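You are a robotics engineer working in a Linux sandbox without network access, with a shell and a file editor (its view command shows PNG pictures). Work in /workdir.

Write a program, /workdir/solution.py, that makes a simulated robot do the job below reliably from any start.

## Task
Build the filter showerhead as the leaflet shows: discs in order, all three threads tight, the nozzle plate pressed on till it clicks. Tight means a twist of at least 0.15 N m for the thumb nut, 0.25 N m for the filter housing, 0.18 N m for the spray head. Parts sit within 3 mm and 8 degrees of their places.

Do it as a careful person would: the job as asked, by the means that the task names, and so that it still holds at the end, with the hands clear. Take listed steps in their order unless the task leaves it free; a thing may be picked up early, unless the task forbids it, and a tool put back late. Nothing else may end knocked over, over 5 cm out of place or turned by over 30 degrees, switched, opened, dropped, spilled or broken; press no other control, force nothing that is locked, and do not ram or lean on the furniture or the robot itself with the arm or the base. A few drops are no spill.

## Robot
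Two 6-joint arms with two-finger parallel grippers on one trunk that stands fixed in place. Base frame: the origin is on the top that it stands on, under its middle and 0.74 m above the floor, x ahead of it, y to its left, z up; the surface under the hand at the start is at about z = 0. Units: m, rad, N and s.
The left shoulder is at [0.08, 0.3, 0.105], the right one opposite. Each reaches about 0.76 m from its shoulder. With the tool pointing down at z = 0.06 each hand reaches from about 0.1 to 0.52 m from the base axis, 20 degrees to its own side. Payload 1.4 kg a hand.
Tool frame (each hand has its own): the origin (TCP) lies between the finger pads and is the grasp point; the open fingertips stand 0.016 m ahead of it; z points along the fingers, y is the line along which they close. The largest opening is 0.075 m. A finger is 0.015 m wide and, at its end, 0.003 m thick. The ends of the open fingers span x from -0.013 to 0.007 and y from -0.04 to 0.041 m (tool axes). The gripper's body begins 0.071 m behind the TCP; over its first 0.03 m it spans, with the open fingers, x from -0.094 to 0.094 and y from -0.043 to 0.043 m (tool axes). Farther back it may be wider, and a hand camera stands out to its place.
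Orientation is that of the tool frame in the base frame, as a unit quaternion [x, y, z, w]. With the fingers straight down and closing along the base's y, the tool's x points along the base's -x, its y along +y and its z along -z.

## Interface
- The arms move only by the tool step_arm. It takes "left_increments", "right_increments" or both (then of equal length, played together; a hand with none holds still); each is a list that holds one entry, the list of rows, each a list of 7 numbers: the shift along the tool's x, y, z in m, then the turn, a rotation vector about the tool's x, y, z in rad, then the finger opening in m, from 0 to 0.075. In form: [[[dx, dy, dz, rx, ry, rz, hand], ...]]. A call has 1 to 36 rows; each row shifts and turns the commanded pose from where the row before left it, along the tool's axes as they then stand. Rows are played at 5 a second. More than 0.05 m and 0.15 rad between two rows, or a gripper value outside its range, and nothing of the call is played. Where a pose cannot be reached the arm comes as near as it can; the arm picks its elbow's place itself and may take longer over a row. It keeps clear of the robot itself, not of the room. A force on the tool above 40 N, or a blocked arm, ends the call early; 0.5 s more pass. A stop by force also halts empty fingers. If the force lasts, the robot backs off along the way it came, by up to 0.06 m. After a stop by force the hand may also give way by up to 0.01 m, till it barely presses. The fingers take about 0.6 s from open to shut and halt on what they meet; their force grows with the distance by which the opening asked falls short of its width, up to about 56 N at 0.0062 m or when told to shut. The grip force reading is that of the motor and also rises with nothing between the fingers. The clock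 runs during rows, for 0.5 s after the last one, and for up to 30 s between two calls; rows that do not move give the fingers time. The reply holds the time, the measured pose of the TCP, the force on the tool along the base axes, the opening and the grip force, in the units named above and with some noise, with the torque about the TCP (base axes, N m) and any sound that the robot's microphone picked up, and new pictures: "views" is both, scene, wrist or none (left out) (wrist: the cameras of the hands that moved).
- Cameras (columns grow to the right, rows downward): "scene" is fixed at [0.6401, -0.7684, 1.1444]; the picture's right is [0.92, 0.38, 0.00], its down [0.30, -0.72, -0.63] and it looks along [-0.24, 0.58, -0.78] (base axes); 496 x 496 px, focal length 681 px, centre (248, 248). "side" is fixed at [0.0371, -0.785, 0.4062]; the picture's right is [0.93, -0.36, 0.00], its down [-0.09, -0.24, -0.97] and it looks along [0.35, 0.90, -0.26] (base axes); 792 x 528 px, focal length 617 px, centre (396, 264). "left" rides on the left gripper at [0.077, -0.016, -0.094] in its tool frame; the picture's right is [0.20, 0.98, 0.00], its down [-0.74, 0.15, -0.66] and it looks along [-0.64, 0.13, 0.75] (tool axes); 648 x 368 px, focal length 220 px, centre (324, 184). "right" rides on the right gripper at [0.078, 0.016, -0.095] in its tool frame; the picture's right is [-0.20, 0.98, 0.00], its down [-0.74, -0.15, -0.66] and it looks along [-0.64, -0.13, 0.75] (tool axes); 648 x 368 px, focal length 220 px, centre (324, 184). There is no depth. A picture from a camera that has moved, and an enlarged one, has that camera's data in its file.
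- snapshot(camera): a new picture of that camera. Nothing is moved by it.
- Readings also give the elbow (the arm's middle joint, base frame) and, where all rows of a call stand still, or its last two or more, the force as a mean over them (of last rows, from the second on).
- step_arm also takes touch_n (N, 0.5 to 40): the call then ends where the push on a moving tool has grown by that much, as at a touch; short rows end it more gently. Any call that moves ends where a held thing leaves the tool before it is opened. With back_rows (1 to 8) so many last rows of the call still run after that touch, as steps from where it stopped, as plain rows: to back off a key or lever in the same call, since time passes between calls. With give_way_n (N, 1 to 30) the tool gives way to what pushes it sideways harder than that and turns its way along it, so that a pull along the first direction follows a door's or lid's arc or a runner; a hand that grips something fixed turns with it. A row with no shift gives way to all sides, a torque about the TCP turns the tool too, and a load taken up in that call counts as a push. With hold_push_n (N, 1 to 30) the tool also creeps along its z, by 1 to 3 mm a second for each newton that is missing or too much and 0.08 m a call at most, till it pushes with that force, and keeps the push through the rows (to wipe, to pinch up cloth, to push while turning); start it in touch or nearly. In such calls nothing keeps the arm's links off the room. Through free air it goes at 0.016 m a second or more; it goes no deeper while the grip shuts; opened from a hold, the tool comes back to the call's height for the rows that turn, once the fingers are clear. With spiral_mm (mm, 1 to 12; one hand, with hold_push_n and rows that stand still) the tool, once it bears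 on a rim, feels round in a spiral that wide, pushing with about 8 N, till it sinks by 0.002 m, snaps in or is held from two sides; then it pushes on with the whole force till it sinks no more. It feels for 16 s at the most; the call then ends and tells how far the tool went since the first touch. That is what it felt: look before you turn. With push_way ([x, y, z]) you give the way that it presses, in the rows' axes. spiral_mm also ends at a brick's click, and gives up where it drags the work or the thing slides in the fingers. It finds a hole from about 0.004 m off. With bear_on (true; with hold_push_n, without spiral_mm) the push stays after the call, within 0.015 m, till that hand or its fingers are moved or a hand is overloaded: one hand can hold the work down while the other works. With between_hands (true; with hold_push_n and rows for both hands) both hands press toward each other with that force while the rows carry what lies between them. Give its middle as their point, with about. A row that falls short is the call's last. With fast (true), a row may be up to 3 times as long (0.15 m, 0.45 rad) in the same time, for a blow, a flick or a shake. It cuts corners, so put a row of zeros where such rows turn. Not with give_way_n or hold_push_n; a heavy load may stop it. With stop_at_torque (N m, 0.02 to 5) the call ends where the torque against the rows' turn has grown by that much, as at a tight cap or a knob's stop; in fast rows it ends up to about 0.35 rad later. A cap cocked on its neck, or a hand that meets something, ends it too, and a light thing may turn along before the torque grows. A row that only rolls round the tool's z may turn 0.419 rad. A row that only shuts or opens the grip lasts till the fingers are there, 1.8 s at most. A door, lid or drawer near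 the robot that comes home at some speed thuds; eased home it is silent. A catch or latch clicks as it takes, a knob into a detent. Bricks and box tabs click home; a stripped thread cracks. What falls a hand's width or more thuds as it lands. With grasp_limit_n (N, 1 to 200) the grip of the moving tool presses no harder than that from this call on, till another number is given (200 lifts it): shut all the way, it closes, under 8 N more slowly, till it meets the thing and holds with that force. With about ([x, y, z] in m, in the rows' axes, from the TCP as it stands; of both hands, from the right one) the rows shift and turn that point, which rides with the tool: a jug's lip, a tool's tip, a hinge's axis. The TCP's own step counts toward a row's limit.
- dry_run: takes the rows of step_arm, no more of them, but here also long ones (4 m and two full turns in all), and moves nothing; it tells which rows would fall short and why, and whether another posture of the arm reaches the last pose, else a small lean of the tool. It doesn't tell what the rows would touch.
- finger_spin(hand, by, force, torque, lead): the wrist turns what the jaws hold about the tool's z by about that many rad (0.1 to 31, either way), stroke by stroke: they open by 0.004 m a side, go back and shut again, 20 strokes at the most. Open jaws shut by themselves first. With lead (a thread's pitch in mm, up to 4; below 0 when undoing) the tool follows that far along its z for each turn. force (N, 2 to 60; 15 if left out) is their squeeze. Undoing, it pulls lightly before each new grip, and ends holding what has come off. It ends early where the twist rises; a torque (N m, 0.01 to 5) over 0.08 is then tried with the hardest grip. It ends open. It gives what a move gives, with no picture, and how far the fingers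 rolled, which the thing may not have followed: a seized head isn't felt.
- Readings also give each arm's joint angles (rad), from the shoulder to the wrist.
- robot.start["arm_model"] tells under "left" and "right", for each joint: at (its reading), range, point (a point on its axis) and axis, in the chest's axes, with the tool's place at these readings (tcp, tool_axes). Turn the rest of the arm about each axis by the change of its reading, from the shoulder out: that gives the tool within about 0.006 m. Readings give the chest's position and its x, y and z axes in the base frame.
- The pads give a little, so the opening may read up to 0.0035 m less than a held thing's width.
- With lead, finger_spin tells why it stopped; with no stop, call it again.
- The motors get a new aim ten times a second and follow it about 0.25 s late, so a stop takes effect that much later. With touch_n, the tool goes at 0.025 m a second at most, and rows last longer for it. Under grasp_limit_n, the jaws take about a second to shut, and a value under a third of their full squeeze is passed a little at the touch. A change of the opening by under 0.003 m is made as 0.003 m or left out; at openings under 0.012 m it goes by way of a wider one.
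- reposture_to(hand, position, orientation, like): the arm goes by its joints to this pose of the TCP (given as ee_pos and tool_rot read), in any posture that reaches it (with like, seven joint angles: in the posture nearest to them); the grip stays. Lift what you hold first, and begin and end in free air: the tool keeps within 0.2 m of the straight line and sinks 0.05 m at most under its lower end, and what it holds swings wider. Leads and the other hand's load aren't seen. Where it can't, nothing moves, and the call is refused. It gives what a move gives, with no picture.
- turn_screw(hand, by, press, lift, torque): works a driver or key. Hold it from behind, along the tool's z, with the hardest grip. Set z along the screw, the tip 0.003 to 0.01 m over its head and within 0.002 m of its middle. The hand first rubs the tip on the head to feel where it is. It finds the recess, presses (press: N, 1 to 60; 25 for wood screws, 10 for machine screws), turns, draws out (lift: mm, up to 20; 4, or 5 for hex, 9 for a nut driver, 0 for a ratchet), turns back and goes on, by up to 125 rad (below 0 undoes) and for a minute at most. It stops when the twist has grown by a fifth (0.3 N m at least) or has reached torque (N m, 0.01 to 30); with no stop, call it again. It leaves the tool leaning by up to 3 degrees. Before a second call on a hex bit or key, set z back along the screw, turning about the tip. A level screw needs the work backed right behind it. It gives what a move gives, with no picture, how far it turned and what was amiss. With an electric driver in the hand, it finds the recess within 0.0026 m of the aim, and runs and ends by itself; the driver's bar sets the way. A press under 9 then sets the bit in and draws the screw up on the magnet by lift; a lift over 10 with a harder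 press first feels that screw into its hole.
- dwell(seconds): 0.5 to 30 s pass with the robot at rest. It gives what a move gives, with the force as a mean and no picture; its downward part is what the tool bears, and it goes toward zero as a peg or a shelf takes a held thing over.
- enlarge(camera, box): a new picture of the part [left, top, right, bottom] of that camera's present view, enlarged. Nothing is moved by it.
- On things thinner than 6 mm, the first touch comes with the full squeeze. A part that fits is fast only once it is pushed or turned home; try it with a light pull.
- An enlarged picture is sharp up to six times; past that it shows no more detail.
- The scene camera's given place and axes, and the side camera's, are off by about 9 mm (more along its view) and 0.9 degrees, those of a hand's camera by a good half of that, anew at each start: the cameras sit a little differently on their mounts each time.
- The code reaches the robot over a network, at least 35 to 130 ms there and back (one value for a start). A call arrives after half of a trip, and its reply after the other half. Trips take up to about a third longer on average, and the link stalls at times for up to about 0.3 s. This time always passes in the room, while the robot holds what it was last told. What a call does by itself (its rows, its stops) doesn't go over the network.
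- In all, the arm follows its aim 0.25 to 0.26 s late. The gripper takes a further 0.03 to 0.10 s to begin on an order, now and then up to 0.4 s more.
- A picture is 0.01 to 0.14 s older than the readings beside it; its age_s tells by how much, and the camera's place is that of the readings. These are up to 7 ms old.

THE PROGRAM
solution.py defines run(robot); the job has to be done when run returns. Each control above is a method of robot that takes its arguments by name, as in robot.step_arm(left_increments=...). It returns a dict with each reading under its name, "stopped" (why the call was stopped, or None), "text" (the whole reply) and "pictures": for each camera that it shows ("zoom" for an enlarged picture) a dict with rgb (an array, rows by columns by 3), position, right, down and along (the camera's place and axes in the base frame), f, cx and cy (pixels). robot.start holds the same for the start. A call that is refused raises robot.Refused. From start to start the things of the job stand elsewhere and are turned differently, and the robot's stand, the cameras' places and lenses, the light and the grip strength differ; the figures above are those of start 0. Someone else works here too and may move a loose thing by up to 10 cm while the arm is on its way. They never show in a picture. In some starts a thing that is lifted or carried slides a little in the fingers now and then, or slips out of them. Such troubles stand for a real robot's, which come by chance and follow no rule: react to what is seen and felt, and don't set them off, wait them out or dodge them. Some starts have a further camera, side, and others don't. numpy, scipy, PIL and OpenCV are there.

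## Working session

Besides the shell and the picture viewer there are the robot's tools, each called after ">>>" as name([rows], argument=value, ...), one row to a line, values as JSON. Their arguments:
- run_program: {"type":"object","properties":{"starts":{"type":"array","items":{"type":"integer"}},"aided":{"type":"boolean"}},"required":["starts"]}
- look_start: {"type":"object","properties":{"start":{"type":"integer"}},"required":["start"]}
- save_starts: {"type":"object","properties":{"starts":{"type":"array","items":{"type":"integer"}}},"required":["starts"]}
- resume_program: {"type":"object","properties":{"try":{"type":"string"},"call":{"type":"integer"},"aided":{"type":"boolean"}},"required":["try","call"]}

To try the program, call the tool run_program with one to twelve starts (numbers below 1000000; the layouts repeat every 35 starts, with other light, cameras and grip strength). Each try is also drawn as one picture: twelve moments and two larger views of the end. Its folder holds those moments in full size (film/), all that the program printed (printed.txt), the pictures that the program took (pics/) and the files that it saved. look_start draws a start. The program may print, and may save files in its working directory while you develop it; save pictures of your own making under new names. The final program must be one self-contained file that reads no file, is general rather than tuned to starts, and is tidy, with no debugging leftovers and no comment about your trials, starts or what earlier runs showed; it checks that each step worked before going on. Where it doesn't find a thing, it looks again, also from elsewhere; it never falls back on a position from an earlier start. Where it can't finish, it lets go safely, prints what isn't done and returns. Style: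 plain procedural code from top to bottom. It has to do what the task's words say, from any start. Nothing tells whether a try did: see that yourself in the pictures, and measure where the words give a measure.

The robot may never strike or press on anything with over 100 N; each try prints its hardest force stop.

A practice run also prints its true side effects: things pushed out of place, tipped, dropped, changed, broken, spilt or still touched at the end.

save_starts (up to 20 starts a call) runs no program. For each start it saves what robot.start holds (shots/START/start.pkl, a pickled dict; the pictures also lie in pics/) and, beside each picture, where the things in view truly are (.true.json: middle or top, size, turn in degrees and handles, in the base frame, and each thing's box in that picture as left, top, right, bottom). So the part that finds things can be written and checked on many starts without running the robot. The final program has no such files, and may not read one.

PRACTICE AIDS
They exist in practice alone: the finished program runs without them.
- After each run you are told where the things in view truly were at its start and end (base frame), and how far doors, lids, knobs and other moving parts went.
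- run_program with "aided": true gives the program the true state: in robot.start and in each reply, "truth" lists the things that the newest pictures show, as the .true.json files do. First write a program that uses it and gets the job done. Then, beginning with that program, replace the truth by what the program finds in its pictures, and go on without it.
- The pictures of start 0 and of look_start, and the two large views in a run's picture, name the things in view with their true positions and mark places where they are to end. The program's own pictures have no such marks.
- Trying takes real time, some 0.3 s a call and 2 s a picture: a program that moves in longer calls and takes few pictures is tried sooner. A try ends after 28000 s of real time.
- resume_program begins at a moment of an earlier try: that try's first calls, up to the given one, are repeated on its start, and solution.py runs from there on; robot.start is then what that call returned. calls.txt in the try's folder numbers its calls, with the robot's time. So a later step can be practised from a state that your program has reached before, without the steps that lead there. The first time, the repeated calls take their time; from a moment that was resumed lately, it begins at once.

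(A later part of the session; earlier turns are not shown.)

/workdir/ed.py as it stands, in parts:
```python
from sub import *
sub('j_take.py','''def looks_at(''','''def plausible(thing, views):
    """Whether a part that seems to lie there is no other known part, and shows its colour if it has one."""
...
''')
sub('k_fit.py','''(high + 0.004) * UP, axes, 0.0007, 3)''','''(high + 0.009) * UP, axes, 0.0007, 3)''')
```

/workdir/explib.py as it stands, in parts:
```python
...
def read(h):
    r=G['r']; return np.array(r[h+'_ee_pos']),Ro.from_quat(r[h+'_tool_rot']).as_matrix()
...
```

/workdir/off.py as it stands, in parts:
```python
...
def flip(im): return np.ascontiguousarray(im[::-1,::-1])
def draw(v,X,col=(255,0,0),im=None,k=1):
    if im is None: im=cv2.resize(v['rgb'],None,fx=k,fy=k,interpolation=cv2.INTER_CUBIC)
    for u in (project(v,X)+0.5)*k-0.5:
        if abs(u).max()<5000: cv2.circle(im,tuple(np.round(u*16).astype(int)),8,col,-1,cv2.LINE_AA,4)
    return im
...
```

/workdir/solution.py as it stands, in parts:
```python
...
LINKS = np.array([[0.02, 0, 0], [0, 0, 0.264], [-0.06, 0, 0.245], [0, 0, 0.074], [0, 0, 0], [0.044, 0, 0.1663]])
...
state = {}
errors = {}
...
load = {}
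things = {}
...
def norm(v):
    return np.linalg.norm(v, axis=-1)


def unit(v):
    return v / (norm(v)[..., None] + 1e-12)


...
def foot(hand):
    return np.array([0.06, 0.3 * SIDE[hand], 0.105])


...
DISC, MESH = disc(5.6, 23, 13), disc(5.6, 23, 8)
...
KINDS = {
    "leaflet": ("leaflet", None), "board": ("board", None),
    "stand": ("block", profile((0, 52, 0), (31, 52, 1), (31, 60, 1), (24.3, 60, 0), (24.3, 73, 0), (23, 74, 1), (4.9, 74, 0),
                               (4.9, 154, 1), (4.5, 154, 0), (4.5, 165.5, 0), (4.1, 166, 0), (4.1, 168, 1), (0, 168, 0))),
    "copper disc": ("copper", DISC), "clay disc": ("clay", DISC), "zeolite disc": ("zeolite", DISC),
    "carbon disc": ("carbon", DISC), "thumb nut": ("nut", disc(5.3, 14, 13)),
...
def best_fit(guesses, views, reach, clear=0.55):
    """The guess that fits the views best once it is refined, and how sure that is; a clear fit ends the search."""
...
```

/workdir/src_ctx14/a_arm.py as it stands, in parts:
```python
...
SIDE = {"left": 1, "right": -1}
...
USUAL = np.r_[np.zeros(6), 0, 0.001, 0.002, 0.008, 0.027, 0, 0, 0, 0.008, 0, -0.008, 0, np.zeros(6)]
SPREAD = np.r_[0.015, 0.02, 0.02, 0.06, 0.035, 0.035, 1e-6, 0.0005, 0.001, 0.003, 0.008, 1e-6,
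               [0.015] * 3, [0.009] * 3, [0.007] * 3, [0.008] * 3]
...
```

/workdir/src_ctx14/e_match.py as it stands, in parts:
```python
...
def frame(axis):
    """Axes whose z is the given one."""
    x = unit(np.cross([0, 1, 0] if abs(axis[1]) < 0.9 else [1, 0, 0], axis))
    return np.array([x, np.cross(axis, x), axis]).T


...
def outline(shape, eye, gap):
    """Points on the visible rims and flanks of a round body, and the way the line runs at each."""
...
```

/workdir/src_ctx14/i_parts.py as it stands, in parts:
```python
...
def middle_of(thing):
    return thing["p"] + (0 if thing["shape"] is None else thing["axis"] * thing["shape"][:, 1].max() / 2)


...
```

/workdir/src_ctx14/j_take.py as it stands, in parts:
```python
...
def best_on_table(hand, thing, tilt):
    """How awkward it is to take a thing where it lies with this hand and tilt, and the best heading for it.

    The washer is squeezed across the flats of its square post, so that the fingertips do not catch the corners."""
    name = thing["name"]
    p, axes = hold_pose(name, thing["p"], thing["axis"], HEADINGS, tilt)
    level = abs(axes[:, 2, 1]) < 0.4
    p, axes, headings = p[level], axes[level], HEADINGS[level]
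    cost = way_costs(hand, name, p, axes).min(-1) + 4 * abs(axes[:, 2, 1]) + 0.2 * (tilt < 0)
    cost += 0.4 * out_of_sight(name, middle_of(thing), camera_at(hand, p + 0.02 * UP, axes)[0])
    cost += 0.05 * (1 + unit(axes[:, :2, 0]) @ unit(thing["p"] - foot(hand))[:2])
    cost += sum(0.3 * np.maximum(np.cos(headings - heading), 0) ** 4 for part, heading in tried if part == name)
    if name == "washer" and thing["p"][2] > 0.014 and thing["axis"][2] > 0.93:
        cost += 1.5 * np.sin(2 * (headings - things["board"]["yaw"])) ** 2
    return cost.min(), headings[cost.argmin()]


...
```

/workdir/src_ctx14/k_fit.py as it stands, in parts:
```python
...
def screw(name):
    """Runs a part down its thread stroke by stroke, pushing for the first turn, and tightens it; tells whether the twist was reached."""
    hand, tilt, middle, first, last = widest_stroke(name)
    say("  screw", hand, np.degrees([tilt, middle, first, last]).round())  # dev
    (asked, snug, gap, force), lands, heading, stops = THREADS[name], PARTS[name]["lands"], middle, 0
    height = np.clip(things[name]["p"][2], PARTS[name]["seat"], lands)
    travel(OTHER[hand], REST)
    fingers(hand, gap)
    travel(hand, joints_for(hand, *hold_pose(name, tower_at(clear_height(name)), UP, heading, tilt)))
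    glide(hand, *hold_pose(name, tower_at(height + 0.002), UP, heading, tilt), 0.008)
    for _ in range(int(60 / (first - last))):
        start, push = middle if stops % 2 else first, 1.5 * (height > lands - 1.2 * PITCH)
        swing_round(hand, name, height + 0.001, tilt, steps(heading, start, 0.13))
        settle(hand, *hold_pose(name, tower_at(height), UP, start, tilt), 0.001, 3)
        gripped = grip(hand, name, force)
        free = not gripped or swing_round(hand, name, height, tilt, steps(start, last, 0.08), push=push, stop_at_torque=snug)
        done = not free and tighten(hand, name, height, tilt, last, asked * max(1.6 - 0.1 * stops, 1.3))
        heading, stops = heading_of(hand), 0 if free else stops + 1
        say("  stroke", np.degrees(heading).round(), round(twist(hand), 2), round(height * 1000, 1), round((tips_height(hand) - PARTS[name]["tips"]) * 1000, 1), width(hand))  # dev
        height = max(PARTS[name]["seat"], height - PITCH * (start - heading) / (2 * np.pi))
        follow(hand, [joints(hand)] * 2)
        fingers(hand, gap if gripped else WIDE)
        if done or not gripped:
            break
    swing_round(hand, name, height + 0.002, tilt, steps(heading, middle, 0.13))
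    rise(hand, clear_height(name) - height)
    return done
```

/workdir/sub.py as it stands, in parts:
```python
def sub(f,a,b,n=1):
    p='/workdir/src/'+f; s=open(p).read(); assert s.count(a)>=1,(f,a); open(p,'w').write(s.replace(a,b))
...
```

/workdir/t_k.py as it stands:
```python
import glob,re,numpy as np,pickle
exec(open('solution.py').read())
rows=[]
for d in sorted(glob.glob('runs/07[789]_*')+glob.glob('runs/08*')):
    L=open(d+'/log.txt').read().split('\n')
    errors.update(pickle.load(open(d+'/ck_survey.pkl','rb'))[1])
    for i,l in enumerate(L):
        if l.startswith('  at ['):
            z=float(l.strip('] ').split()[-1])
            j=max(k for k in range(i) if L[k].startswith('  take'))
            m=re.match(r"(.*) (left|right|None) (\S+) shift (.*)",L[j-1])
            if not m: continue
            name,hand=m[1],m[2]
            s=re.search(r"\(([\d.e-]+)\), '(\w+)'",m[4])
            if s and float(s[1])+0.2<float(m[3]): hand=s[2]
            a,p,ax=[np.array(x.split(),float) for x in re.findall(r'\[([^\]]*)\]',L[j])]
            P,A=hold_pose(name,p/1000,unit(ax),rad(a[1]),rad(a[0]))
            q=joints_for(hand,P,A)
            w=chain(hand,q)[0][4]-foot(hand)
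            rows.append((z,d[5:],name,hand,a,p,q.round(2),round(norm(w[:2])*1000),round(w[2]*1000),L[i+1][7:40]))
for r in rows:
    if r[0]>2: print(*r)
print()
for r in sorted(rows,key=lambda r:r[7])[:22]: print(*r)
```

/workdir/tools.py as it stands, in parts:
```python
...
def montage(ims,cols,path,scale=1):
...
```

```bash
cd /workdir && cat >> t_k.py <<'E'
print('-----')
for r in sorted(rows,key=lambda r:-r[6][2]):
    if r[6][2]>2.55 and 0.5<abs(r[6][0])<1.25: print(r[0],r[1],r[3],r[6],r[7],r[8])
E
python t_k.py | awk '/-----/{f=1} f'
```

```text
-----
-0.3 080_start34 right [ 0.54 -0.61  2.75  0.28  0.41  0.33] 156 79
0.4 078_start29 right [ 0.72 -0.58  2.74  0.12  0.02 -0.  ] 169 87
-0.0 077_start44 left [-1.13 -0.44  2.73  0.12 -0.18 -0.18] 180 67
12.5 081_start1029 left [-0.96 -0.58  2.73  0.44 -0.15 -0.35] 153 75
13.2 079_start15 left [-0.79 -0.57  2.72  0.41 -0.12 -0.26] 156 75
15.2 079_start23 right [ 0.86 -0.57  2.72  0.49  0.25  0.38] 150 72
5.9 081_start1029 left [-0.68 -0.58  2.72  0.5  -0.28 -0.56] 150 74
-1.5 081_start1031 right [ 0.66 -0.58  2.72  0.23  0.42  0.4 ] 166 88
15.1 081_start1038 right [ 0.87 -0.56  2.72  0.49  0.25  0.39] 152 73
-0.4 078_start18 left [-0.7  -0.34  2.71  0.01  0.08  0.03] 197 62
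0.1 077_start46 left [-1.11 -0.37  2.7   0.09 -0.13 -0.15] 192 66
0.5 078_start16 right [ 1.07 -0.42  2.7   0.18  0.29  0.37] 185 70
10.4 080_start31 left [ 0.66 -0.6   2.7   0.9   0.54  1.27] 123 72
0.2 078_start18 right [ 1.1  -0.4   2.69  0.17  0.21  0.17] 188 70
7.0 080_start31 left [-0.81 -0.53  2.69  0.53 -0.21 -0.32] 156 76
-0.5 077_start47 left [-0.99 -0.34  2.68  0.08  0.2   0.2 ] 198 65
-0.1 078_start22 left [-0.6  -0.39  2.68  0.22 -0.04 -0.07] 187 66
0.2 079_start25 left [-0.79 -0.37  2.68 -0.05  0.01 -0.07] 204 78
0.2 079_start26 left [-0.93 -0.51  2.68  0.26 -0.07 -0.07] 175 85
0.0 081_start1040 left [-0.75 -0.36  2.68 -0.08  0.1   0.04] 205 77
0.2 077_start45 left [-0.56 -0.47  2.67  0.28 -0.05 -0.04] 180 81
0.3 080_start31 right [ 0.96 -0.34  2.67  0.14 -0.09 -0.09] 197 65
-0.3 080_start34 left [-0.9  -0.42  2.66  0.31  0.05  0.07] 184 76
5.2 077_start44 left [-1.03 -0.41  2.65  0.29 -0.04 -0.03] 186 77
0.0 080_start28 left [-0.81 -0.42  2.65  0.25  0.03  0.01] 188 81
0.1 077_start45 right [ 0.75 -0.39  2.64 -0.05 -0.01  0.02] 209 94
-0.1 077_start59 left [ 0.68 -0.41  2.64  0.31  0.01  0.07] 187 77
8.1 081_start1035 right [-0.79 -0.64  2.64  0.94 -0.84 -1.29] 125 91
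0.2 081_start1040 left [ 0.61 -0.64  2.64  0.96  0.87  1.39] 124 92
1.6 080_start32 right [ 0.81 -0.27  2.63 -0.08 -0.16 -0.14] 220 75
-0.3 081_start1031 right [ 0.63 -0.52  2.63  0.91  0.1   0.64] 140 82
0.5 079_start23 right [ 0.54 -0.25  2.62  0.06  0.4   0.39] 217 66
0.1 080_start34 right [ 0.94 -0.29  2.61  0.22  0.65  0.69] 208 71
-0.2 078_start17 left [-0.71 -0.25  2.6   0.19  0.02  0.01] 214 65
0.5 078_start22 left [-1.12 -0.19  2.6   0.04  0.03  0.01] 226 61
0.5 079_start15 left [-0.83 -0.2   2.6   0.01 -0.04 -0.11] 227 65
0.5 081_start1037 right [ 0.87 -0.25  2.6   0.22  0.62  0.68] 211 66
2.0 077_start47 right [ 0.63 -0.17  2.59 -0.1  -0.08 -0.12] 237 67
1.2 078_start14 right [ 0.85 -0.24  2.58  0.23  0.58  0.64] 215 66
-0.2 079_start21 left [-0.74 -0.29  2.58  0.35 -0.28 -0.5 ] 203 72
-0.6 080_start27 left [-1.04 -0.28  2.58  0.24  0.    0.03] 212 75
0.5 080_start31 right [ 0.84 -0.26  2.58  0.24  0.54  0.62] 213 69
0.4 080_start32 left [-0.7  -0.4   2.58  0.95  0.01 -0.47] 153 77
0.5 081_start1029 right [ 0.85 -0.24  2.58  0.24  0.58  0.63] 215 67
-0.2 077_start47 left [-0.63 -0.38  2.57  0.96  0.02 -0.52] 156 76
0.3 077_start59 left [ 0.78 -0.18  2.57  0.01 -0.06 -0.01] 234 67
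0.3 078_start18 right [ 0.92 -0.25  2.57  0.24  0.68  0.68] 215 71
0.2 077_start44 left [ 0.7  -0.32  2.56  0.79  0.64  1.45] 175 73
0.4 079_start19 left [-0.74 -0.2   2.56  0.15  0.01 -0.05] 225 67
```

```bash
cd /workdir && cat sub.py | head -20; python - <<'E'
from sub import *
sub('j_take.py','''    cost += 0.05 * (1 + unit(axes[:, :2, 0]) @ unit(thing["p"] - foot(hand))[:2])
''','''    cost += 0.05 * (1 + unit(axes[:, :2, 0]) @ unit(thing["p"] - foot(hand))[:2])
    cost += 0.15 * (norm((p - axes @ LINKS[5] - foot(hand))[:, :2]) < 0.17)
''')
sub('k_fit.py','asked * max(1.6 - 0.1 * stops, 1.3)','asked + max(0.15 - 0.01 * stops, 0.11)')
E
sh mk.sh && python -c "import ast;ast.parse(open('solution.py').read())"
```

```text
def sub(f,a,b,n=1):
    p='/workdir/src/'+f; s=open(p).read(); assert s.count(a)>=1,(f,a); open(p,'w').write(s.replace(a,b))
def between(f,a,b,new):
    p='/workdir/src/'+f; s=open(p).read(); i=s.index(a); j=s.index(b,i+1) if b else len(s); open(p,'w').write(s[:i]+new+s[j:])
```

>>> run_program(starts=[1018,1022,1024,1026,1028,1039], aided=true)

```text
start 1018: the program ran to its end; ended at 482 s after 270 calls; force stops 0; side effects: none; picture: runs/082_start1018/film.png
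truly, at the start (base frame, m): housing seal middle [0.265, 0.067, 0.02], turned -135.0 degrees; mesh screen middle [0.555, 0.459, 0.004], turned -16.0 degrees; copper filter disc middle [0.74, 0.249, 0.007], turned -42.0 degrees; calcium filter disc middle [0.394, 0.397, 0.007], turned -140.0 degrees; carbon filter disc middle [0.605, 0.135, 0.007], turned -70.0 degrees; clay filter disc middle [0.524, 0.27, 0.007], turned -133.0 degrees; zeolite filter disc middle [0.3, 0.194, 0.007], turned 58.0 degrees; mesh screen middle [0.641, 0.248, 0.004], turned -117.0 degrees; flow limiter middle [0.267, -0.111, 0.01], turned 127.0 degrees; rubber washer middle [0.217, 0.02, 0.019], turned -132.0 degrees; thumb nut middle [0.652, 0.366, 0.007], turned 66.0 degrees; filter housing middle [0.161, -0.137, 0.029], turned -101.0 degrees; spray head middle [0.409, 0.28, 0.031], turned -140.0 degrees; nozzle plate middle [0.335, -0.009, 0.007], turned 178.0 degrees; masking tape middle [0.262, -0.488, 0.013], turned -140.0 degrees
truly, at the end (base frame, m): housing seal middle [0.43, 0.134, 0.064], turned -109.0 degrees; mesh screen middle [0.555, 0.459, 0.004], turned -16.0 degrees; copper filter disc middle [0.74, 0.249, 0.007], turned -42.0 degrees; calcium filter disc middle [0.432, 0.134, 0.081], turned 179.0 degrees; carbon filter disc middle [0.605, 0.135, 0.007], turned -70.0 degrees; clay filter disc middle [0.524, 0.27, 0.007], turned -133.0 degrees; zeolite filter disc middle [0.3, 0.194, 0.007], turned 58.0 degrees; mesh screen middle [0.641, 0.248, 0.004], turned -117.0 degrees; flow limiter middle [0.267, -0.111, 0.01], turned 127.0 degrees; rubber washer middle [0.217, 0.02, 0.019], turned -132.0 degrees; thumb nut middle [0.652, 0.366, 0.007], turned 66.0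 degrees; filter housing middle [0.161, -0.137, 0.029], turned -101.0 degrees; spray head middle [0.409, 0.28, 0.031], turned -140.0 degrees; nozzle plate middle [0.335, -0.009, 0.007], turned 178.0 degrees; masking tape middle [0.262, -0.488, 0.013], turned -140.0 degrees
The first mesh does not sit in its place yet.
The first mesh does not sit in its place yet.
The first mesh does not sit in its place yet.
The first mesh does not sit in its place yet.
The first mesh does not sit in its place yet.
The first mesh does not sit in its place yet.
The first mesh does not sit in its place yet.
Stopped: the first mesh could not be fitted. Not done: first mesh, copper disc, calcium disc, carbon disc, clay disc, zeolite disc, second mesh, thumb nut, housing, flow limiter, washer, spray head, nozzle plate.

start 1022: the program ran to its end; ended at 2287 s after 1367 calls; force stops 0; side effects: none; picture: runs/082_start1022/film.png
truly, at the start (base frame, m): housing seal middle [0.29, -0.165, 0.02], turned -90.0 degrees; mesh screen middle [0.215, 0.116, 0.004], turned 172.0 degrees; copper filter disc middle [0.394, 0.29, 0.007], turned -133.0 degrees; calcium filter disc middle [0.272, 0.276, 0.007], turned 45.0 degrees; carbon filter disc middle [0.494, 0.024, 0.007], turned 119.0 degrees; clay filter disc middle [0.34, 0.419, 0.007], turned 132.0 degrees; zeolite filter disc middle [0.263, -0.074, 0.007], turned -92.0 degrees; mesh screen middle [0.497, 0.189, 0.004], turned 32.0 degrees; flow limiter middle [0.224, -0.001, 0.01], turned 31.0 degrees; rubber washer middle [0.29, -0.23, 0.02], turned -90.0 degrees; thumb nut middle [0.284, 0.092, 0.007], turned -58.0 degrees; filter housing middle [0.465, -0.185, 0.029], turned 103.0 degrees; spray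 head middle [0.384, 0.094, 0.031], turned 178.0 degrees; nozzle plate middle [0.502, -0.38, 0.007], turned -119.0 degrees; leaflet middle [0.66, 0.247, 0.133], turned -91.0 degrees; masking tape middle [0.68, -0.56, 0.013], turned -95.0 degrees
truly, at the end (base frame, m): housing seal middle [0.36, 0.0, 0.063], turned -47.0 degrees; mesh screen middle [0.36, 0.0, 0.078], turned 149.0 degrees; copper filter disc middle [0.36, -0.001, 0.088], turned -159.0 degrees; calcium filter disc middle [0.36, -0.001, 0.101], turned -16.0 degrees; carbon filter disc middle [0.36, 0.0, 0.114], turned 156.0 degrees; clay filter disc middle [0.36, -0.001, 0.127], turned 65.0 degrees; zeolite filter disc middle [0.36, 0.001, 0.14], turned -115.0 degrees; mesh screen middle [0.36, 0.001, 0.151], turned -16.0 degrees; flow limiter middle [0.36, 0.0, 0.195], turned 51.0 degrees; rubber washer middle [0.36, 0.0, 0.199], turned -78.0 degrees; thumb nut middle [0.36, 0.0, 0.161], turned -73.0 degrees; filter housing middle [0.36, 0.0, 0.131], turned 126.0 degrees; spray head middle [0.36, 0.0, 0.214], turned -138.0 degrees; nozzle plate middle [0.36, 0.0, 0.243], turned -65.0 degrees; leaflet middle [0.66, 0.247, 0.133], turned -91.0 degrees
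A mishap: the clay disc slipped out of the fingers.
A mishap: the housing slipped out of the fingers.
A mishap: the housing slipped out of the fingers.
A mishap: the washer slipped out of the fingers.

start 1024: the program ran to its end; ended at 2480 s after 1517 calls; force stops 0; side effects: none; picture: runs/082_start1024/film.png
truly, at the start (base frame, m): housing seal middle [0.346, -0.119, 0.02], turned -89.0 degrees; mesh screen middle [0.34, 0.195, 0.004], turned -154.0 degrees; copper filter disc middle [0.394, 0.28, 0.007], turned -85.0 degrees; calcium filter disc middle [0.191, 0.094, 0.007], turned -14.0 degrees; carbon filter disc middle [0.565, -0.053, 0.007], turned 65.0 degrees; clay filter disc middle [0.498, 0.024, 0.007], turned 22.0 degrees; zeolite filter disc middle [0.495, 0.127, 0.007], turned -103.0 degrees; mesh screen middle [0.51, 0.264, 0.004], turned 172.0 degrees; flow limiter middle [0.426, -0.112, 0.01], turned 20.0 degrees; rubber washer middle [0.34, -0.18, 0.02], turned -90.0 degrees; thumb nut middle [0.276, 0.426, 0.007], turned -47.0 degrees; filter housing middle [0.289, -0.296, 0.029], turned -145.0 degrees; spray head middle [0.284, 0.009, 0.031], turned 107.0 degrees; nozzle plate middle [0.538, -0.238, 0.007], turned 52.0 degrees; leaflet middle [0.685, 0.299, 0.133], turned -86.0 degrees; masking tape middle [0.73, -0.51, 0.013], turned -95.0 degrees
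truly, at the end (base frame, m): housing seal middle [0.41, 0.049, 0.063], turned -92.0 degrees; mesh screen middle [0.409, 0.05, 0.151], turned 165.0 degrees; copper filter disc middle [0.411, 0.05, 0.089], turned -126.0 degrees; calcium filter disc middle [0.41, 0.05, 0.101], turned -13.0 degrees; carbon filter disc middle [0.41, 0.05, 0.114], turned 32.0 degrees; clay filter disc middle [0.41, 0.05, 0.127], turned -30.0 degrees; zeolite filter disc middle [0.41, 0.049, 0.14], turned -73.0 degrees; mesh screen middle [0.411, 0.05, 0.078], turned 118.0 degrees; flow limiter middle [0.409, 0.05, 0.195], turned 22.0 degrees; rubber washer middle [0.41, 0.05, 0.198], turned -109.0 degrees; thumb nut middle [0.41, 0.05, 0.161], turned -113.0 degrees; filter housing middle [0.41, 0.05, 0.131], turned 154.0 degrees; spray head middle [0.41, 0.05, 0.214], turned 106.0 degrees; nozzle plate middle [0.41, 0.05, 0.243], turned 104.0 degrees
A mishap: the washer slipped out of the fingers.
A mishap: the nozzle plate slipped out of the fingers.

start 1026: the program ran to its end; ended at 2114 s after 1337 calls; force stops 0; side effects: none; picture: runs/082_start1026/film.png
truly, at the start (base frame, m): housing seal middle [0.34, -0.115, 0.02], turned -90.0 degrees; mesh screen middle [0.289, 0.281, 0.004], turned 131.0 degrees; copper filter disc middle [0.5, 0.112, 0.007], turned -95.0 degrees; calcium filter disc middle [0.483, -0.094, 0.007], turned -154.0 degrees; carbon filter disc middle [0.385, 0.418, 0.007], turned -93.0 degrees; clay filter disc middle [0.518, 0.376, 0.007], turned 21.0 degrees; zeolite filter disc middle [0.342, 0.193, 0.007], turned -12.0 degrees; mesh screen middle [0.233, 0.074, 0.004], turned -66.0 degrees; flow limiter middle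 [0.423, -0.103, 0.01], turned 35.0 degrees; rubber washer middle [0.34, -0.18, 0.02], turned -90.0 degrees; thumb nut middle [0.503, 0.222, 0.007], turned 62.0 degrees; filter housing middle [0.35, -0.356, 0.029], turned -175.0 degrees; spray head middle [0.522, 0.003, 0.031], turned 173.0 degrees; nozzle plate middle [0.532, -0.344, 0.007], turned -102.0 degrees; leaflet middle [0.707, 0.242, 0.133], turned -92.0 degrees; masking tape middle [0.73, -0.51, 0.013], turned -95.0 degrees
truly, at the end (base frame, m): housing seal middle [0.41, 0.05, 0.063], turned -49.0 degrees; mesh screen middle [0.409, 0.05, 0.151], turned 90.0 degrees; copper filter disc middle [0.411, 0.05, 0.089], turned -37.0 degrees; calcium filter disc middle [0.411, 0.05, 0.101], turned -143.0 degrees; carbon filter disc middle [0.41, 0.05, 0.114], turned -153.0 degrees; clay filter disc middle [0.41, 0.05, 0.127], turned -24.0 degrees; zeolite filter disc middle [0.41, 0.051, 0.14], turned -42.0 degrees; mesh screen middle [0.41, 0.051, 0.078], turned -79.0 degrees; flow limiter middle [0.41, 0.05, 0.195], turned 49.0 degrees; rubber washer middle [0.41, 0.05, 0.199], turned 1.0 degrees; thumb nut middle [0.41, 0.05, 0.161], turned 24.0 degrees; filter housing middle [0.41, 0.05, 0.131], turned 133.0 degrees; spray head middle [0.41, 0.05, 0.214], turned -137.0 degrees; nozzle plate middle [0.41, 0.05, 0.243], turned -55.0 degrees
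A mishap: the copper disc slipped out of the fingers.

start 1028: the program ran to its end; ended at 2337 s after 1473 calls; force stops 0; side effects: none; picture: runs/082_start1028/film.png
truly, at the start (base frame, m): housing seal middle [0.351, -0.219, 0.019], turned -93.0 degrees; mesh screen middle [0.52, 0.139, 0.004], turned -164.0 degrees; copper filter disc middle [0.49, 0.333, 0.007], turned 81.0 degrees; calcium filter disc middle [0.325, 0.108, 0.007], turned 118.0 degrees; carbon filter disc middle [0.454, 0.245, 0.007], turned -145.0 degrees; clay filter disc middle [0.217, 0.084, 0.007], turned 78.0 degrees; zeolite filter disc middle [0.305, 0.206, 0.007], turned -119.0 degrees; mesh screen middle [0.314, -0.047, 0.004], turned 84.0 degrees; flow limiter middle [0.566, -0.163, 0.01], turned 118.0 degrees; rubber washer middle [0.34, -0.28, 0.02], turned -90.0 degrees; thumb nut middle [0.536, 0.218, 0.007], turned 102.0 degrees; filter housing middle [0.204, -0.409, 0.029], turned 137.0 degrees; spray head middle [0.524, 0.011, 0.031], turned 78.0 degrees; nozzle plate middle [0.494, -0.117, 0.007], turned -17.0 degrees; leaflet middle [0.697, 0.143, 0.133], turned -91.0 degrees
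truly, at the end (base frame, m): housing seal middle [0.41, -0.049, 0.063], turned 2.0 degrees; mesh screen middle [0.41, -0.051, 0.151], turned 121.0 degrees; copper filter disc middle [0.411, -0.05, 0.089], turned -25.0 degrees; calcium filter disc middle [0.411, -0.05, 0.101], turned 56.0 degrees; carbon filter disc middle [0.411, -0.05, 0.114], turned 123.0 degrees; clay filter disc middle [0.411, -0.05, 0.127], turned 39.0 degrees; zeolite filter disc middle [0.41, -0.05, 0.14], turned 165.0 degrees; mesh screen middle [0.411, -0.05, 0.078], turned 76.0 degrees; flow limiter middle [0.41, -0.05, 0.195], turned 142.0 degrees; rubber washer middle [0.41, -0.05, 0.198], turned -58.0 degrees; thumb nut middle [0.41, -0.05, 0.161], turned -15.0 degrees; filter housing middle [0.41, -0.05, 0.131], turned 126.0 degrees; spray head middle [0.41, -0.05, 0.214], turned 108.0 degrees; nozzle plate middle [0.41, -0.05, 0.243], turned 13.0 degrees

start 1039: the program ran to its end; ended at 578 s after 320 calls; force stops 0; side effects: filter low is still touched; picture: runs/082_start1039/film.png
truly, at the start (base frame, m): housing seal middle [0.19, 0.035, 0.02], turned -90.0 degrees; mesh screen middle [0.28, 0.528, 0.004], turned -72.0 degrees; copper filter disc middle [0.232, 0.347, 0.007], turned 153.0 degrees; calcium filter disc middle [0.25, 0.453, 0.007], turned 5.0 degrees; carbon filter disc middle [0.008, 0.486, 0.007], turned 44.0 degrees; clay filter disc middle [0.158, 0.595, 0.007], turned -16.0 degrees; zeolite filter disc middle [0.328, 0.227, 0.007], turned -65.0 degrees; mesh screen middle [0.114, 0.177, 0.004], turned -13.0 degrees; flow limiter middle [0.357, 0.045, 0.01], turned 87.0 degrees; rubber washer middle [0.182, -0.03,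 0.016], turned -87.0 degrees; thumb nut middle [0.318, 0.392, 0.007], turned 164.0 degrees; filter housing middle [0.283, -0.132, 0.029], turned -109.0 degrees; spray head middle [0.319, 0.099, 0.031], turned 1.0 degrees; nozzle plate middle [0.417, 0.061, 0.007], turned -165.0 degrees; leaflet middle [0.503, 0.363, 0.133], turned -88.0 degrees; masking tape middle [0.58, -0.36, 0.013], turned -95.0 degrees
truly, at the end (base frame, m): housing seal middle [0.259, 0.199, 0.063], turned -54.0 degrees; mesh screen middle [0.261, 0.195, 0.194], turned -117.0 degrees; copper filter disc middle [0.232, 0.347, 0.007], turned 153.0 degrees; calcium filter disc middle [0.25, 0.453, 0.007], turned 5.0 degrees; carbon filter disc middle [0.008, 0.486, 0.007], turned 44.0 degrees; clay filter disc middle [0.158, 0.595, 0.007], turned -16.0 degrees; zeolite filter disc middle [0.328, 0.227, 0.007], turned -65.0 degrees; mesh screen middle [0.114, 0.177, 0.004], turned -13.0 degrees; flow limiter middle [0.357, 0.045, 0.01], turned 87.0 degrees; rubber washer middle [0.182, -0.03, 0.016], turned -87.0 degrees; thumb nut middle [0.318, 0.392, 0.007], turned 164.0 degrees; filter housing middle [0.283, -0.132, 0.029], turned -109.0 degrees; spray head middle [0.319, 0.099, 0.031], turned 1.0 degrees; nozzle plate middle [0.417, 0.061, 0.007], turned -165.0 degrees; leaflet middle [0.503, 0.363, 0.133], turned -88.0 degrees
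Looking again: the right arm was stopped on its way.
A mishap: the first mesh is not seen in the fingers.
A mishap: there is no place to lay the first mesh down.
A mishap: there is no place to lay the first mesh down.
A mishap: there is no place to lay the first mesh down.
A mishap: there is no place to lay the first mesh down.
A mishap: there is no place to lay the first mesh down.
A mishap: there is no place to lay the first mesh down.
Stopped: the first mesh could not be fitted. Not done: first mesh, copper disc, calcium disc, carbon disc, clay disc, zeolite disc, second mesh, thumb nut, housing, flow limiter, washer, spray head, nozzle plate.
The hands are not clear: there is no place to lay the first mesh down.
```

```bash
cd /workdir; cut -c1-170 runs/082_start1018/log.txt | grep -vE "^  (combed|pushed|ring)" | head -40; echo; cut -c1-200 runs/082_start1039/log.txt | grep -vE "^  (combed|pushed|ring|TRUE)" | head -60
```

```text
firm [0.57 0.63 0.57 0.55 0.47 0.54 0.34 0.61 0.35 0.47 0.68 0.56]
leaf:113 boar:84 stan:106 copp:87 clay:80 zeol:107 carb:85 thum:69 firs:83 seco:95 calc:77 spra:100 nozz:101 flow:89 hous:121 seal:106 wash:104 wall:0
== checkpoint survey call 56 t 125.5 cpu 89 MB 506 wall 20229
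seal left 0.18 shift (inf,)
  take [ 48. -48.] [257.  70.  16.] [-0.01  0.    1.  ]
  look 59 seal 0.53 [ 0.1  1.1 -0.2] [-0.01 -0.    1.  ]
  look 62 seal 0.72 [1.7 0.3 0.7] [-0. -0.  1.]
  at [0.2 0.2 0.5]
  grip n69 F [-0.2  0.3  0.3] w 0.0038 g 12.0
  tower 75 left 0.48 [ 1.5  1.2 82.5] [2.3 5.8] [-0.4 -0.4 -0.1]
  tower 76 right 0.50 [ 1.4  1.3 82.5] [3.  6.4] [-2.8  1.2  0.1]
  off [1.3 1.2 0.5] [2.6 5.7]
  sunk [-1.   0.1 78.4] n79 F [0.  0.3 1.3] w 0.004 g 12.7
== checkpoint seal call 176 t 338.8 cpu 103 MB 506 wall 20366
first mesh left 0.0 shift (inf,)
  take [42. 18.] [389. 401.   0.] [0. 0. 1.]
  look 179 first mesh 0.55 [-2.2 -0.3  4.1] [0. 0. 1.]
  look 182 first mesh 0.56 [ 0.9 -0.5  0.4] [0. 0. 1.]
  at [-0.  -0.2 -0.5]
  grip n191 F [-0.8 -0.4  1.3] w 0.0418 g 16.4
  tower 197 left 0.45 [  1.1  -0.8 169.2] [1.  0.1] [-1.1  0.4 -0.1]
  tower 198 right 0.48 [  1.1  -0.8 170.2] [-0.2 -1.3] [-2.6  0.5 -0.1]
  off [ 1.  -0.8 -6.3] [0.7 0.1]
  sunk [  0.2  -0.1 162.1] n210 F [0.3 0.2 0. ] w 0.0418 g 15.7
  landed [ 1.  -0.2 74.1] n220 F [-2.3  2.1  5.8] w 0.0418 g 16.3
  tower 223 right 0.80 [ 1.   0.5 78.6] [-0.1 -0.2] [-2.2  1.1  0. ]
  tower 227 left 0.74 [ 0.8 -0.5 78.5] [ 0.1 -0.4] [-0.7  0.5 -0. ]
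  TRUE first mesh [555 459   4] tilt 0 yaw -16.0 size [0.046, 0.046, 0.008]
  TRUE first mesh [641 248   4] tilt 0 yaw -117.0 size [0.046, 0.046, 0.008]
  tower 231 left 0.75 [ 0.5 -0.5 78.7] [-0.  -0.3] [-0.1  0.5  0. ]
  tower 234 left 0.75 [ 0.6 -0.5 78.6] [ 0.1 -0.4] [-0.7  0.5 -0. ]
  TRUE first mesh [555 459   4] tilt 0 yaw -16.0 size [0.046, 0.046, 0.008]
  TRUE first mesh [641 248   4] tilt 0 yaw -117.0 size [0.046, 0.046, 0.008]
  tower 238 left 0.75 [ 0.5 -0.4 78.7] [-0.1 -0.4] [-0.2  0.7  0. ]
  tower 241 left 0.74 [ 0.3 -0.5 78.8] [-0.1 -0.2] [0.4 1.  0.1]
  TRUE first mesh [555 459   4] tilt 0 yaw -16.0 size [0.046, 0.046, 0.008]
  TRUE first mesh [641 248   4] tilt 0 yaw -117.0 size [0.046, 0.046, 0.008]
  tower 245 left 0.75 [ 0.6 -0.5 78.6] [ 0.1 -0.3] [-0.7  0.5 -0.1]
  tower 248 left 0.73 [ 0.4 -0.5 78.7] [ 0.1 -0.2] [-0.3  0.   0. ]
  TRUE first mesh [555 459   4] tilt 0 yaw -16.0 size [0.046, 0.046, 0.008]

firm [0.47 0.5  0.39 0.33 0.34 0.56 0.51 0.39 0.24 0.37 0.44 0.38]
leaf:108 boar:47 stan:75 copp:106 clay:96 zeol:67 carb:67 thum:88 firs:99 seco:95 calc:57 spra:71 nozz:96 flow:79 hous:78 seal:77 wash:69 wall:0
== checkpoint survey call 101 t 249.6 cpu 126 MB 487 wall 20313
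seal left 0.4 shift (inf,)
  take [ 48. -84.] [187.  37.  17.] [-0.01 -0.08  1.  ]
  look 104 seal 0.61 [-1.6  4.3  1. ] [-0.    0.01  1.  ]
  look 107 seal 0.76 [0.6 0.3 0.3] [-0.  0.  1.]
  at [ 0.2 -0.2 -0.5]
  grip n114 F [ 1.  -0.2  1.1] w 0.0041 g 12.9
  tower 120 left 0.64 [ 1.3  2.1 83.8] [5.2 4.3] [-0.6 -0.6 -0.2]
  off [1.3 2.1 1.8] [5.2 4.3]
  tower 123 left 0.66 [ 1.2  1.1 82.3] [5.  4.4] [-1.3 -1.6 -0.1]
  off [1.2 1.1 0.3] [5.  4.4]
  sunk [-0.2 -0.1 80.1] n126 F [-1.2  2.1  3.8] w 0.0041 g 12.2
== checkpoint seal call 191 t 404.7 cpu 135 MB 487 wall 20410
first mesh left 0.08 shift (inf,)
  take [42. 48.] [281. 533.   0.] [0. 0. 1.]
  look 194 first mesh 0.83 [-2.3 -0.1 -1. ] [0. 0. 1.]
  look 198 first mesh 0.70 [ 1.2 -1.2  0.5] [0. 0. 1.]
  at [ 0.7 -0.1  0.2]
  grip n205 F [-0.4  0.3  0.4] w 0.0435 g 13.2
  tower 211 left 0.75 [ -1.    1.4 173.4] [ 1.  -0.5] [-0.2 -0.6  0.1]
  tower 212 right 0.30 [  0.5   0.1 174.8] [12.9 -3.5] [-1.   1.3  0.1]
  off [ 0.5  1.4 -2.4] [11.4 -0.4]
  tower 215 left 0.67 [ -1.4   0.8 177.2] [-11.5   0.1] [ 0.5 -0.9  0.2]
  tower 216 right 0.31 [ -0.3   0.2 176.8] [19.6 -2.4] [-1.   1.3  0.1]
  off [-0.4  0.8  1.1] [16.   0.5]
  tower 218 left 0.42 [  1.5   0.5 175.5] [-23.    0.5] [ 0.4 -1.1 -0.9]
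  tower 219 right 0.35 [  0.1  -0.1 174.3] [11.8 -2.1] [-1.   1.3  0.1]
  off [ 0.3  0.4 -1. ] [11.4  0.9]
  tower 221 left 0.32 [ -0.5   1.1 178.7] [-22.3   3.1] [ 2.1 -1.1 -0.5]
  tower 222 right 0.29 [  0.9  -0.4 173.9] [11.  -1.4] [-1.   1.3  0.1]
  off [1.2 1.1 0.5] [11.2  3.6]
  sunk [  0.   -0.3 164.1] n237 F [-1.1  1.   2.5] w 0.043 g 10.6
  TEXT 238 left hand out of reach, approached as far as the arm can: row 9 (row 9: joint 3 at its end (1 is at the shoulder); short by 0.005 m and 0.017 rad)
  landed [  0.1  -0.4 162.9] n240 F [-0.4  1.8  0.2] w 0.0419 g 14.4
  tower 242 left 0.41 [  0.8  -1.9 174.3] [-17.9   5.7] [-1.7 -1.1  0.2]
  tower 243 right 0.29 [  0.3   0.2 176.8] [-0.6  8.4] [0.  1.2 0.1]
  off [-0.1 -1.9 -0.9] [-2.   7.2]
  tower 246 left 0.36 [  0.5  -0.4 175.1] [-11.6  -1.2] [-0.5 -0.8  0. ]
  tower 247 right 0.32 [ -0.    0.2 174. ] [11.  -1.6] [0.  1.  0.1]
  off [-0.2 -0.4 -1.4] [10.2 -1.4]
  tower 253 left 0.33 [  9.5  -8.7 173.4] [ -3.2 -17.5] [ 2.7  0.3 -0.7]
  tower 254 right 0.27 [ 13.3 -10.  173.7] [ -2.4 -16.6] [0.  1.2 0.1]
  off [13.3 -9.4 -2.4] [ -2.7 -17.5]
  tower 260 left 0.42 [ 26.3  -6.1 183.1] [16.7  4.9] [1.  0.3 0. ]
  tower 261 right 0.22 [ 26.   -7.2 177.4] [19.1  4.1] [0.1 1.2 0.1]
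  off [26.3 -6.1  7.1] [16.7  4.9]
  sunk [ -0.8  -1.2 161.9] n292 F [ 0.  -0.6  2.1] w 0.0419 g 13.8
  TEXT 293 left hand out of reach, approached as far as the arm can: row 26 (row 26: the arm would meet the robot's body; short by 0.003 m and 0.0 rad)
  landed [  9.1  -1.3 118.7] n295 F [ 0.4 -0.1 -0.3] w 0.0421 g 15.8
  tower 297 left 0.52 [ -3.2   1.8 177.1] [-11.4  -0. ] [ 2.4 -1.1 -1. ]
  tower 298 right 0.30 [ -4.5   1.7 174.2] [-13.4  -2.4] [0.8 1.2 0.2]
  off [-4.4  1.8  0.4] [-12.7  -0.1]
  tower 301 left 0.58 [  0.4  -1.5 174.4] [ 0.9 -0.8] [0.4 0.5 0.1]
  tower 302 right 0.35 [  2.7  -0.7 177.7] [22.8 -1.6] [0.8 0.9 0.1]
  off [ 2.3 -1.4 -0.7] [20.5  0.1]
  tower 305 left 0.43 [ -1.8   0.2 177.4] [-21.5  -0.6] [ 3.4  0.2 -0.7]
  tower 306 right 0.27 [  2.6  -0.3 177.3] [22.7  0.2] [0.9 1.3 0.2]
  off [2.4 0.4 1.4] [20.1  1.4]
```

```bash
cd /workdir && cat tr.py | head -30; cat > t_l.py <<'E'
import glob,re,numpy as np,pickle,sys
exec(open('solution.py').read())
out=[]
for d in sorted(glob.glob('runs/07[89]_*')+glob.glob('runs/08*')):
    s,e,*r=pickle.load(open(d+'/ck_survey.pkl','rb')); state.update(s); errors.update(e); things.update(r[3])
    line_=[]
    for f in sorted(glob.glob(d+'/views/*_look.pkl')):
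        v=pickle.load(open(f,'rb')); t=v['objs'][0]
        if KINDS[t['name']][0]!='pale': continue
        own=float(v['text'].split()[2])
        if own<0.4: continue
        shape=DISC if 'mesh' in t['name'] else MESH
        dz=t['shape'][:,1].max()-shape[:,1].max()
        other=best_fit([dict(t,shape=shape,p=t['p']+dz*t['axis'])],[v],3)[1]
        line_.append(f"{t['name'][0]}{own*100:.0f}/{other*100:.0f}"); out.append((own-other,d))
    print(d[5:],' '.join(line_))
print(sorted(out)[:8])
E
python t_l.py; python tr.py 082:1039:0211,0212,0216,0219 cols=2 2>&1 | tail -2
```

```text
from off import *
fake(0)
ims=[]
kw=dict(a.split('=') for a in sys.argv[1:] if '=' in a); cols=int(kw.get('cols',4)); scale=float(kw.get('scale',0.6)); plain=kw.get('plain')
for spec in [a for a in sys.argv[1:] if '=' not in a]:
    run,st,sel=spec.split(':')
    for f in sorted(glob.glob(f'runs/{run}_start{st}/views/*.pkl')):
        b=os.path.basename(f)[:-4]; n=int(b[:4])
        if not any((x.isalpha() and b.endswith('_'+x)) or (not x.isalpha() and int(x.split('-')[0])<=n<=int(x.split('-')[-1])) for x in sel.split(',')): continue
        v=fix(pickle.load(open(f,'rb'))); errors.update(v.get('errors',{})); im=v['rgb'].copy()
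        if not plain:
            for o,c in zip(v.get('objs',[]),[(255,0,0),(0,255,0),(255,255,0)]):
                if o['shape'] is not None: draw(v,o['p']+contour(v,o)[0][::2],c,im)
        im=flip(im); cv2.putText(im,f'{st}:{b} '+v.get('text','')[:36],(4,20),0,0.6,(255,255,0),2); ims.append(im)
montage(ims,min(cols,len(ims)),'/workdir/m.png',scale); print(len(ims))
078_start14 
078_start16 f73/52 f74/55 f70/46 c79/53 c83/58 s77/56 s79/54
078_start17 f68/53 f70/45 c83/59 c85/62 s76/57 s78/54
078_start18 f72/54 f73/49 c84/59 c82/61 c83/58 c85/61 s71/54 s74/49
078_start22 f70/52 f73/49 c84/58 c84/60 s71/55 s76/54
078_start29 f74/68 f76/54 c84/59 c85/62 s74/54 s75/49
079_start15 f76/54 f72/46 c86/60 c87/62 s69/57 s81/55 s74/54 s60/39
079_start19 f76/57 f75/53 c84/59 c79/56 s77/59 s74/51
079_start21 f75/53 f68/42 c85/58 c83/59 s81/60 s76/49
079_start23 f67/50 f71/56 f69/44 c85/60 c87/64 s75/57 s82/57 s66/52 s78/54 s78/58 s64/48
079_start25 f73/63 f71/50 c82/56 c84/60 s75/59 s77/54 s81/71 s68/46
079_start26 f80/77 f65/39 c85/57 c82/58 s72/56 s72/48
080_start27 f71/66 f65/45 c84/59 c84/61 s71/55 s69/42
080_start28 f77/63 f75/49 c86/61 c85/63 s79/60 s73/50
080_start30 f79/56 f77/53 c85/60 c85/63 s78/59 s81/58
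080_start31 f84/64 f85/63 f79/59 f75/50 c86/61 c87/64 s80/60 s77/55 s74/57 s76/52
080_start32 f78/60 f79/61 f66/56 f69/46 c91/64 c91/65 c85/58 c86/61 s74/60 s74/49
080_start34 f63/45 f74/49 c83/61 c86/63 s78/55 s72/49
081_start1029 f81/58 f83/60 f79/57 f66/42 c80/60 c82/63 c83/59 c85/63 s78/57 s75/51 s69/57 s74/50 s72/51 s71/48
081_start1031 f77/56 f75/51 c83/57 c84/61 s76/58 s80/55
081_start1035 f62/58 f65/43 c75/49 c70/45 s77/58 s79/57
081_start1037 f72/53 f75/49 c85/58 c85/61 s75/55 s80/56
081_start1038 f74/70 f69/45 c84/58 c87/62 s75/56 s79/54 s79/59 s80/55 s76/61 s72/48
081_start1040 f76/72 f73/69 f63/39 c84/58 c84/60 s81/60 s80/55 s80/71 s72/45
082_start1018 f55/80 f56/78
082_start1022 f76/62 f72/47 c85/59 c83/58 s73/61 s67/44 s69/55 s73/48
082_start1024 f71/55 f72/51 c81/59 c83/61 s72/59 s75/52
082_start1026 f76/56 f73/57 f72/50 c86/61 c86/63 s78/59 s74/48
082_start1028 f82/77 f80/56 c86/60 c86/63 c88/61 c87/63 s76/57 s74/51 s81/69 s74/47
082_start1039 f83/72 f70/43
[(np.float64(-0.2520155751888954), 'runs/082_start1018'), (np.float64(-0.22005198279757643), 'runs/082_start1018'), (np.float64(0.02595072478056515), 'runs/079_start26'), (np.float64(0.039169158696917394), 'runs/081_start1035'), (np.float64(0.04108736394275192), 'runs/081_start1040'), (np.float64(0.04272768820111039), 'runs/081_start1038'), (np.float64(0.04297225164324814), 'runs/081_start1040'), (np.float64(0.04897873839749889), 'runs/080_start27')]
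4
```

View /workdir/m.png

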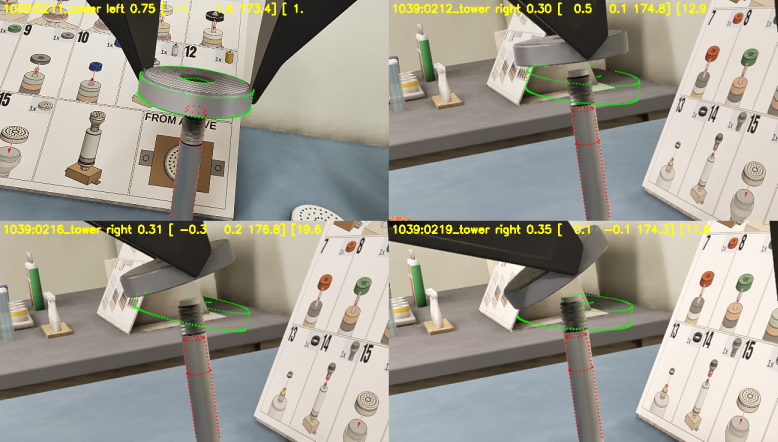

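```bash
cd /workdir && cat > t_m.py <<'E'
from off import *
d='runs/'+sys.argv[1]
s,e,*r=pickle.load(open(d+'/ck_survey.pkl','rb')); state.update(s); errors.update(e); things.update(r[3])
for h in SIDE: print(h,np.round((errors[h]-USUAL)/SPREAD,1))
for n,t in things.items():
    if 'p' in t: print(n,np.round(middle_of(t)*1000),end='; ')
V=pickle.load(open(d+'/'+s['viewfile'],'rb')); print(len(V),[v['hand'][0] for v in V])
ims=[]
for v in V:
    if v['hand']!='right': continue
    im=v['rgb'].copy()
    for t in things.values():
        if t.get('shape') is not None:
            pts=outline(t['shape'],(v['p']-t['p'])@frame(t['axis']),0.004)[0]@frame(t['axis']).T
            draw(v,t['p']+pts,(255,0,0),im)
    ims.append(flip(im))
montage(ims,2,'/workdir/m.png',1.0)
E
python t_m.py 082_start1039; sed -n '30,62p' runs/082_start1039/calls.txt | tr '\n' ';'; ls runs/082_start1039/pics | head -70 | tr '\n' ' '
```

```text
left [-0.4  0.5  0.4 -0.2  0.1 -0.7  0.  -1.   0.  -0.9 -0.9  0.  -0.   0.5 -0.4 -0.5 -1.9 -0.2 -0.9  0.5  1.2 -1.   0.2 -0.8]
right [-0.   4.8  1.4 -1.3  1.9 -0.8  0.   0.9 -0.4 -0.8 -2.2  0.  -1.3 -0.2  2.8  3.8  0.7  0.  -0.2  0.1  1.1 -0.4  1.1  0.3]
leaflet [487. 361.   0.]; board [188.  14.   0.]; stand [259. 206.  84.]; copper disc [231. 353.   7.]; clay disc [160. 602.   7.]; zeolite disc [327. 232.   7.]; carbon disc [ 15. 493.   7.]; thumb nut [318. 398.   7.]; first mesh [281. 533.   4.]; second mesh [251. 460.   4.]; calcium disc [114. 188.   7.]; spray head [317. 103.  31.]; nozzle plate [416.  64.   6.]; flow limiter [354.  48.  10.]; housing [ 285. -132.   28.]; seal [187.  36.  20.]; washer [179. -33.  12.]; 16 ['l', 'l', 'l', 'l', 'r', 'r', 'r', 'r', 'r', 'r', 'r', 'r', 'l', 'l', 'l', 'l']
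30 51.9 s step_arm;31 52.0 s snapshot;32 56.2 s step_arm;33 56.3 s snapshot;34 60.5 s step_arm;35 60.6 s snapshot;36 65.2 s step_arm;37 99.0 s step_arm;38 99.1 s enlarge;39 99.2 s snapshot;40 106.9 s step_arm;41 107.0 s enlarge;42 107.1 s snapshot;43 109.7 s step_arm;44 109.7 s enlarge;45 109.8 s snapshot;46 114.9 s step_arm;47 120.7 s step_arm;48 120.8 s enlarge;49 121.0 s snapshot;50 124.8 s step_arm;51 125.6 s reposture_to;52 126.8 s step_arm;53 127.6 s reposture_to;54 128.8 s step_arm;55 129.7 s reposture_to;56 134.5 s step_arm;57 134.5 s snapshot;58 136.8 s step_arm;59 136.9 s snapshot;60 139.9 s step_arm;61 140.0 s snapshot;62 143.4 s step_arm;000_left.json 000_left.png 000_right.json 000_right.png 000_scene.json 000_scene.png 000_side.json 000_side.png 005_left.json 005_left.png 007_left.json 007_left.png 009_left.json 009_left.png 012_left.json 012_left.png 015_left.json 015_left.png 017_left.json 017_left.png 020_left.json 020_left.png 022_left.json 022_left.png 026_right.json 026_right.png 029_right.json 029_right.png 031_right.json 031_right.png 033_right.json 033_right.png 036_right.json 036_right.png 038_right.json 038_right.png 041_right.json 041_right.png 043_right.json 043_right.png 048_zoom.json 048_zoom.png 049_left.json 049_left.png 052_zoom.json 052_zoom.png 053_left.json 053_left.png 055_zoom.json 055_zoom.png 056_left.json 056_left.png 060_zoom.json 060_zoom.png 061_right.json 061_right.png 072_left.json 072_left.png 074_left.json 074_left.png 076_left.json 076_left.png 079_left.json 079_left.png 083_right.json 083_right.png 085_right.json 085_right.png 087_right.json 087_right.png 
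```

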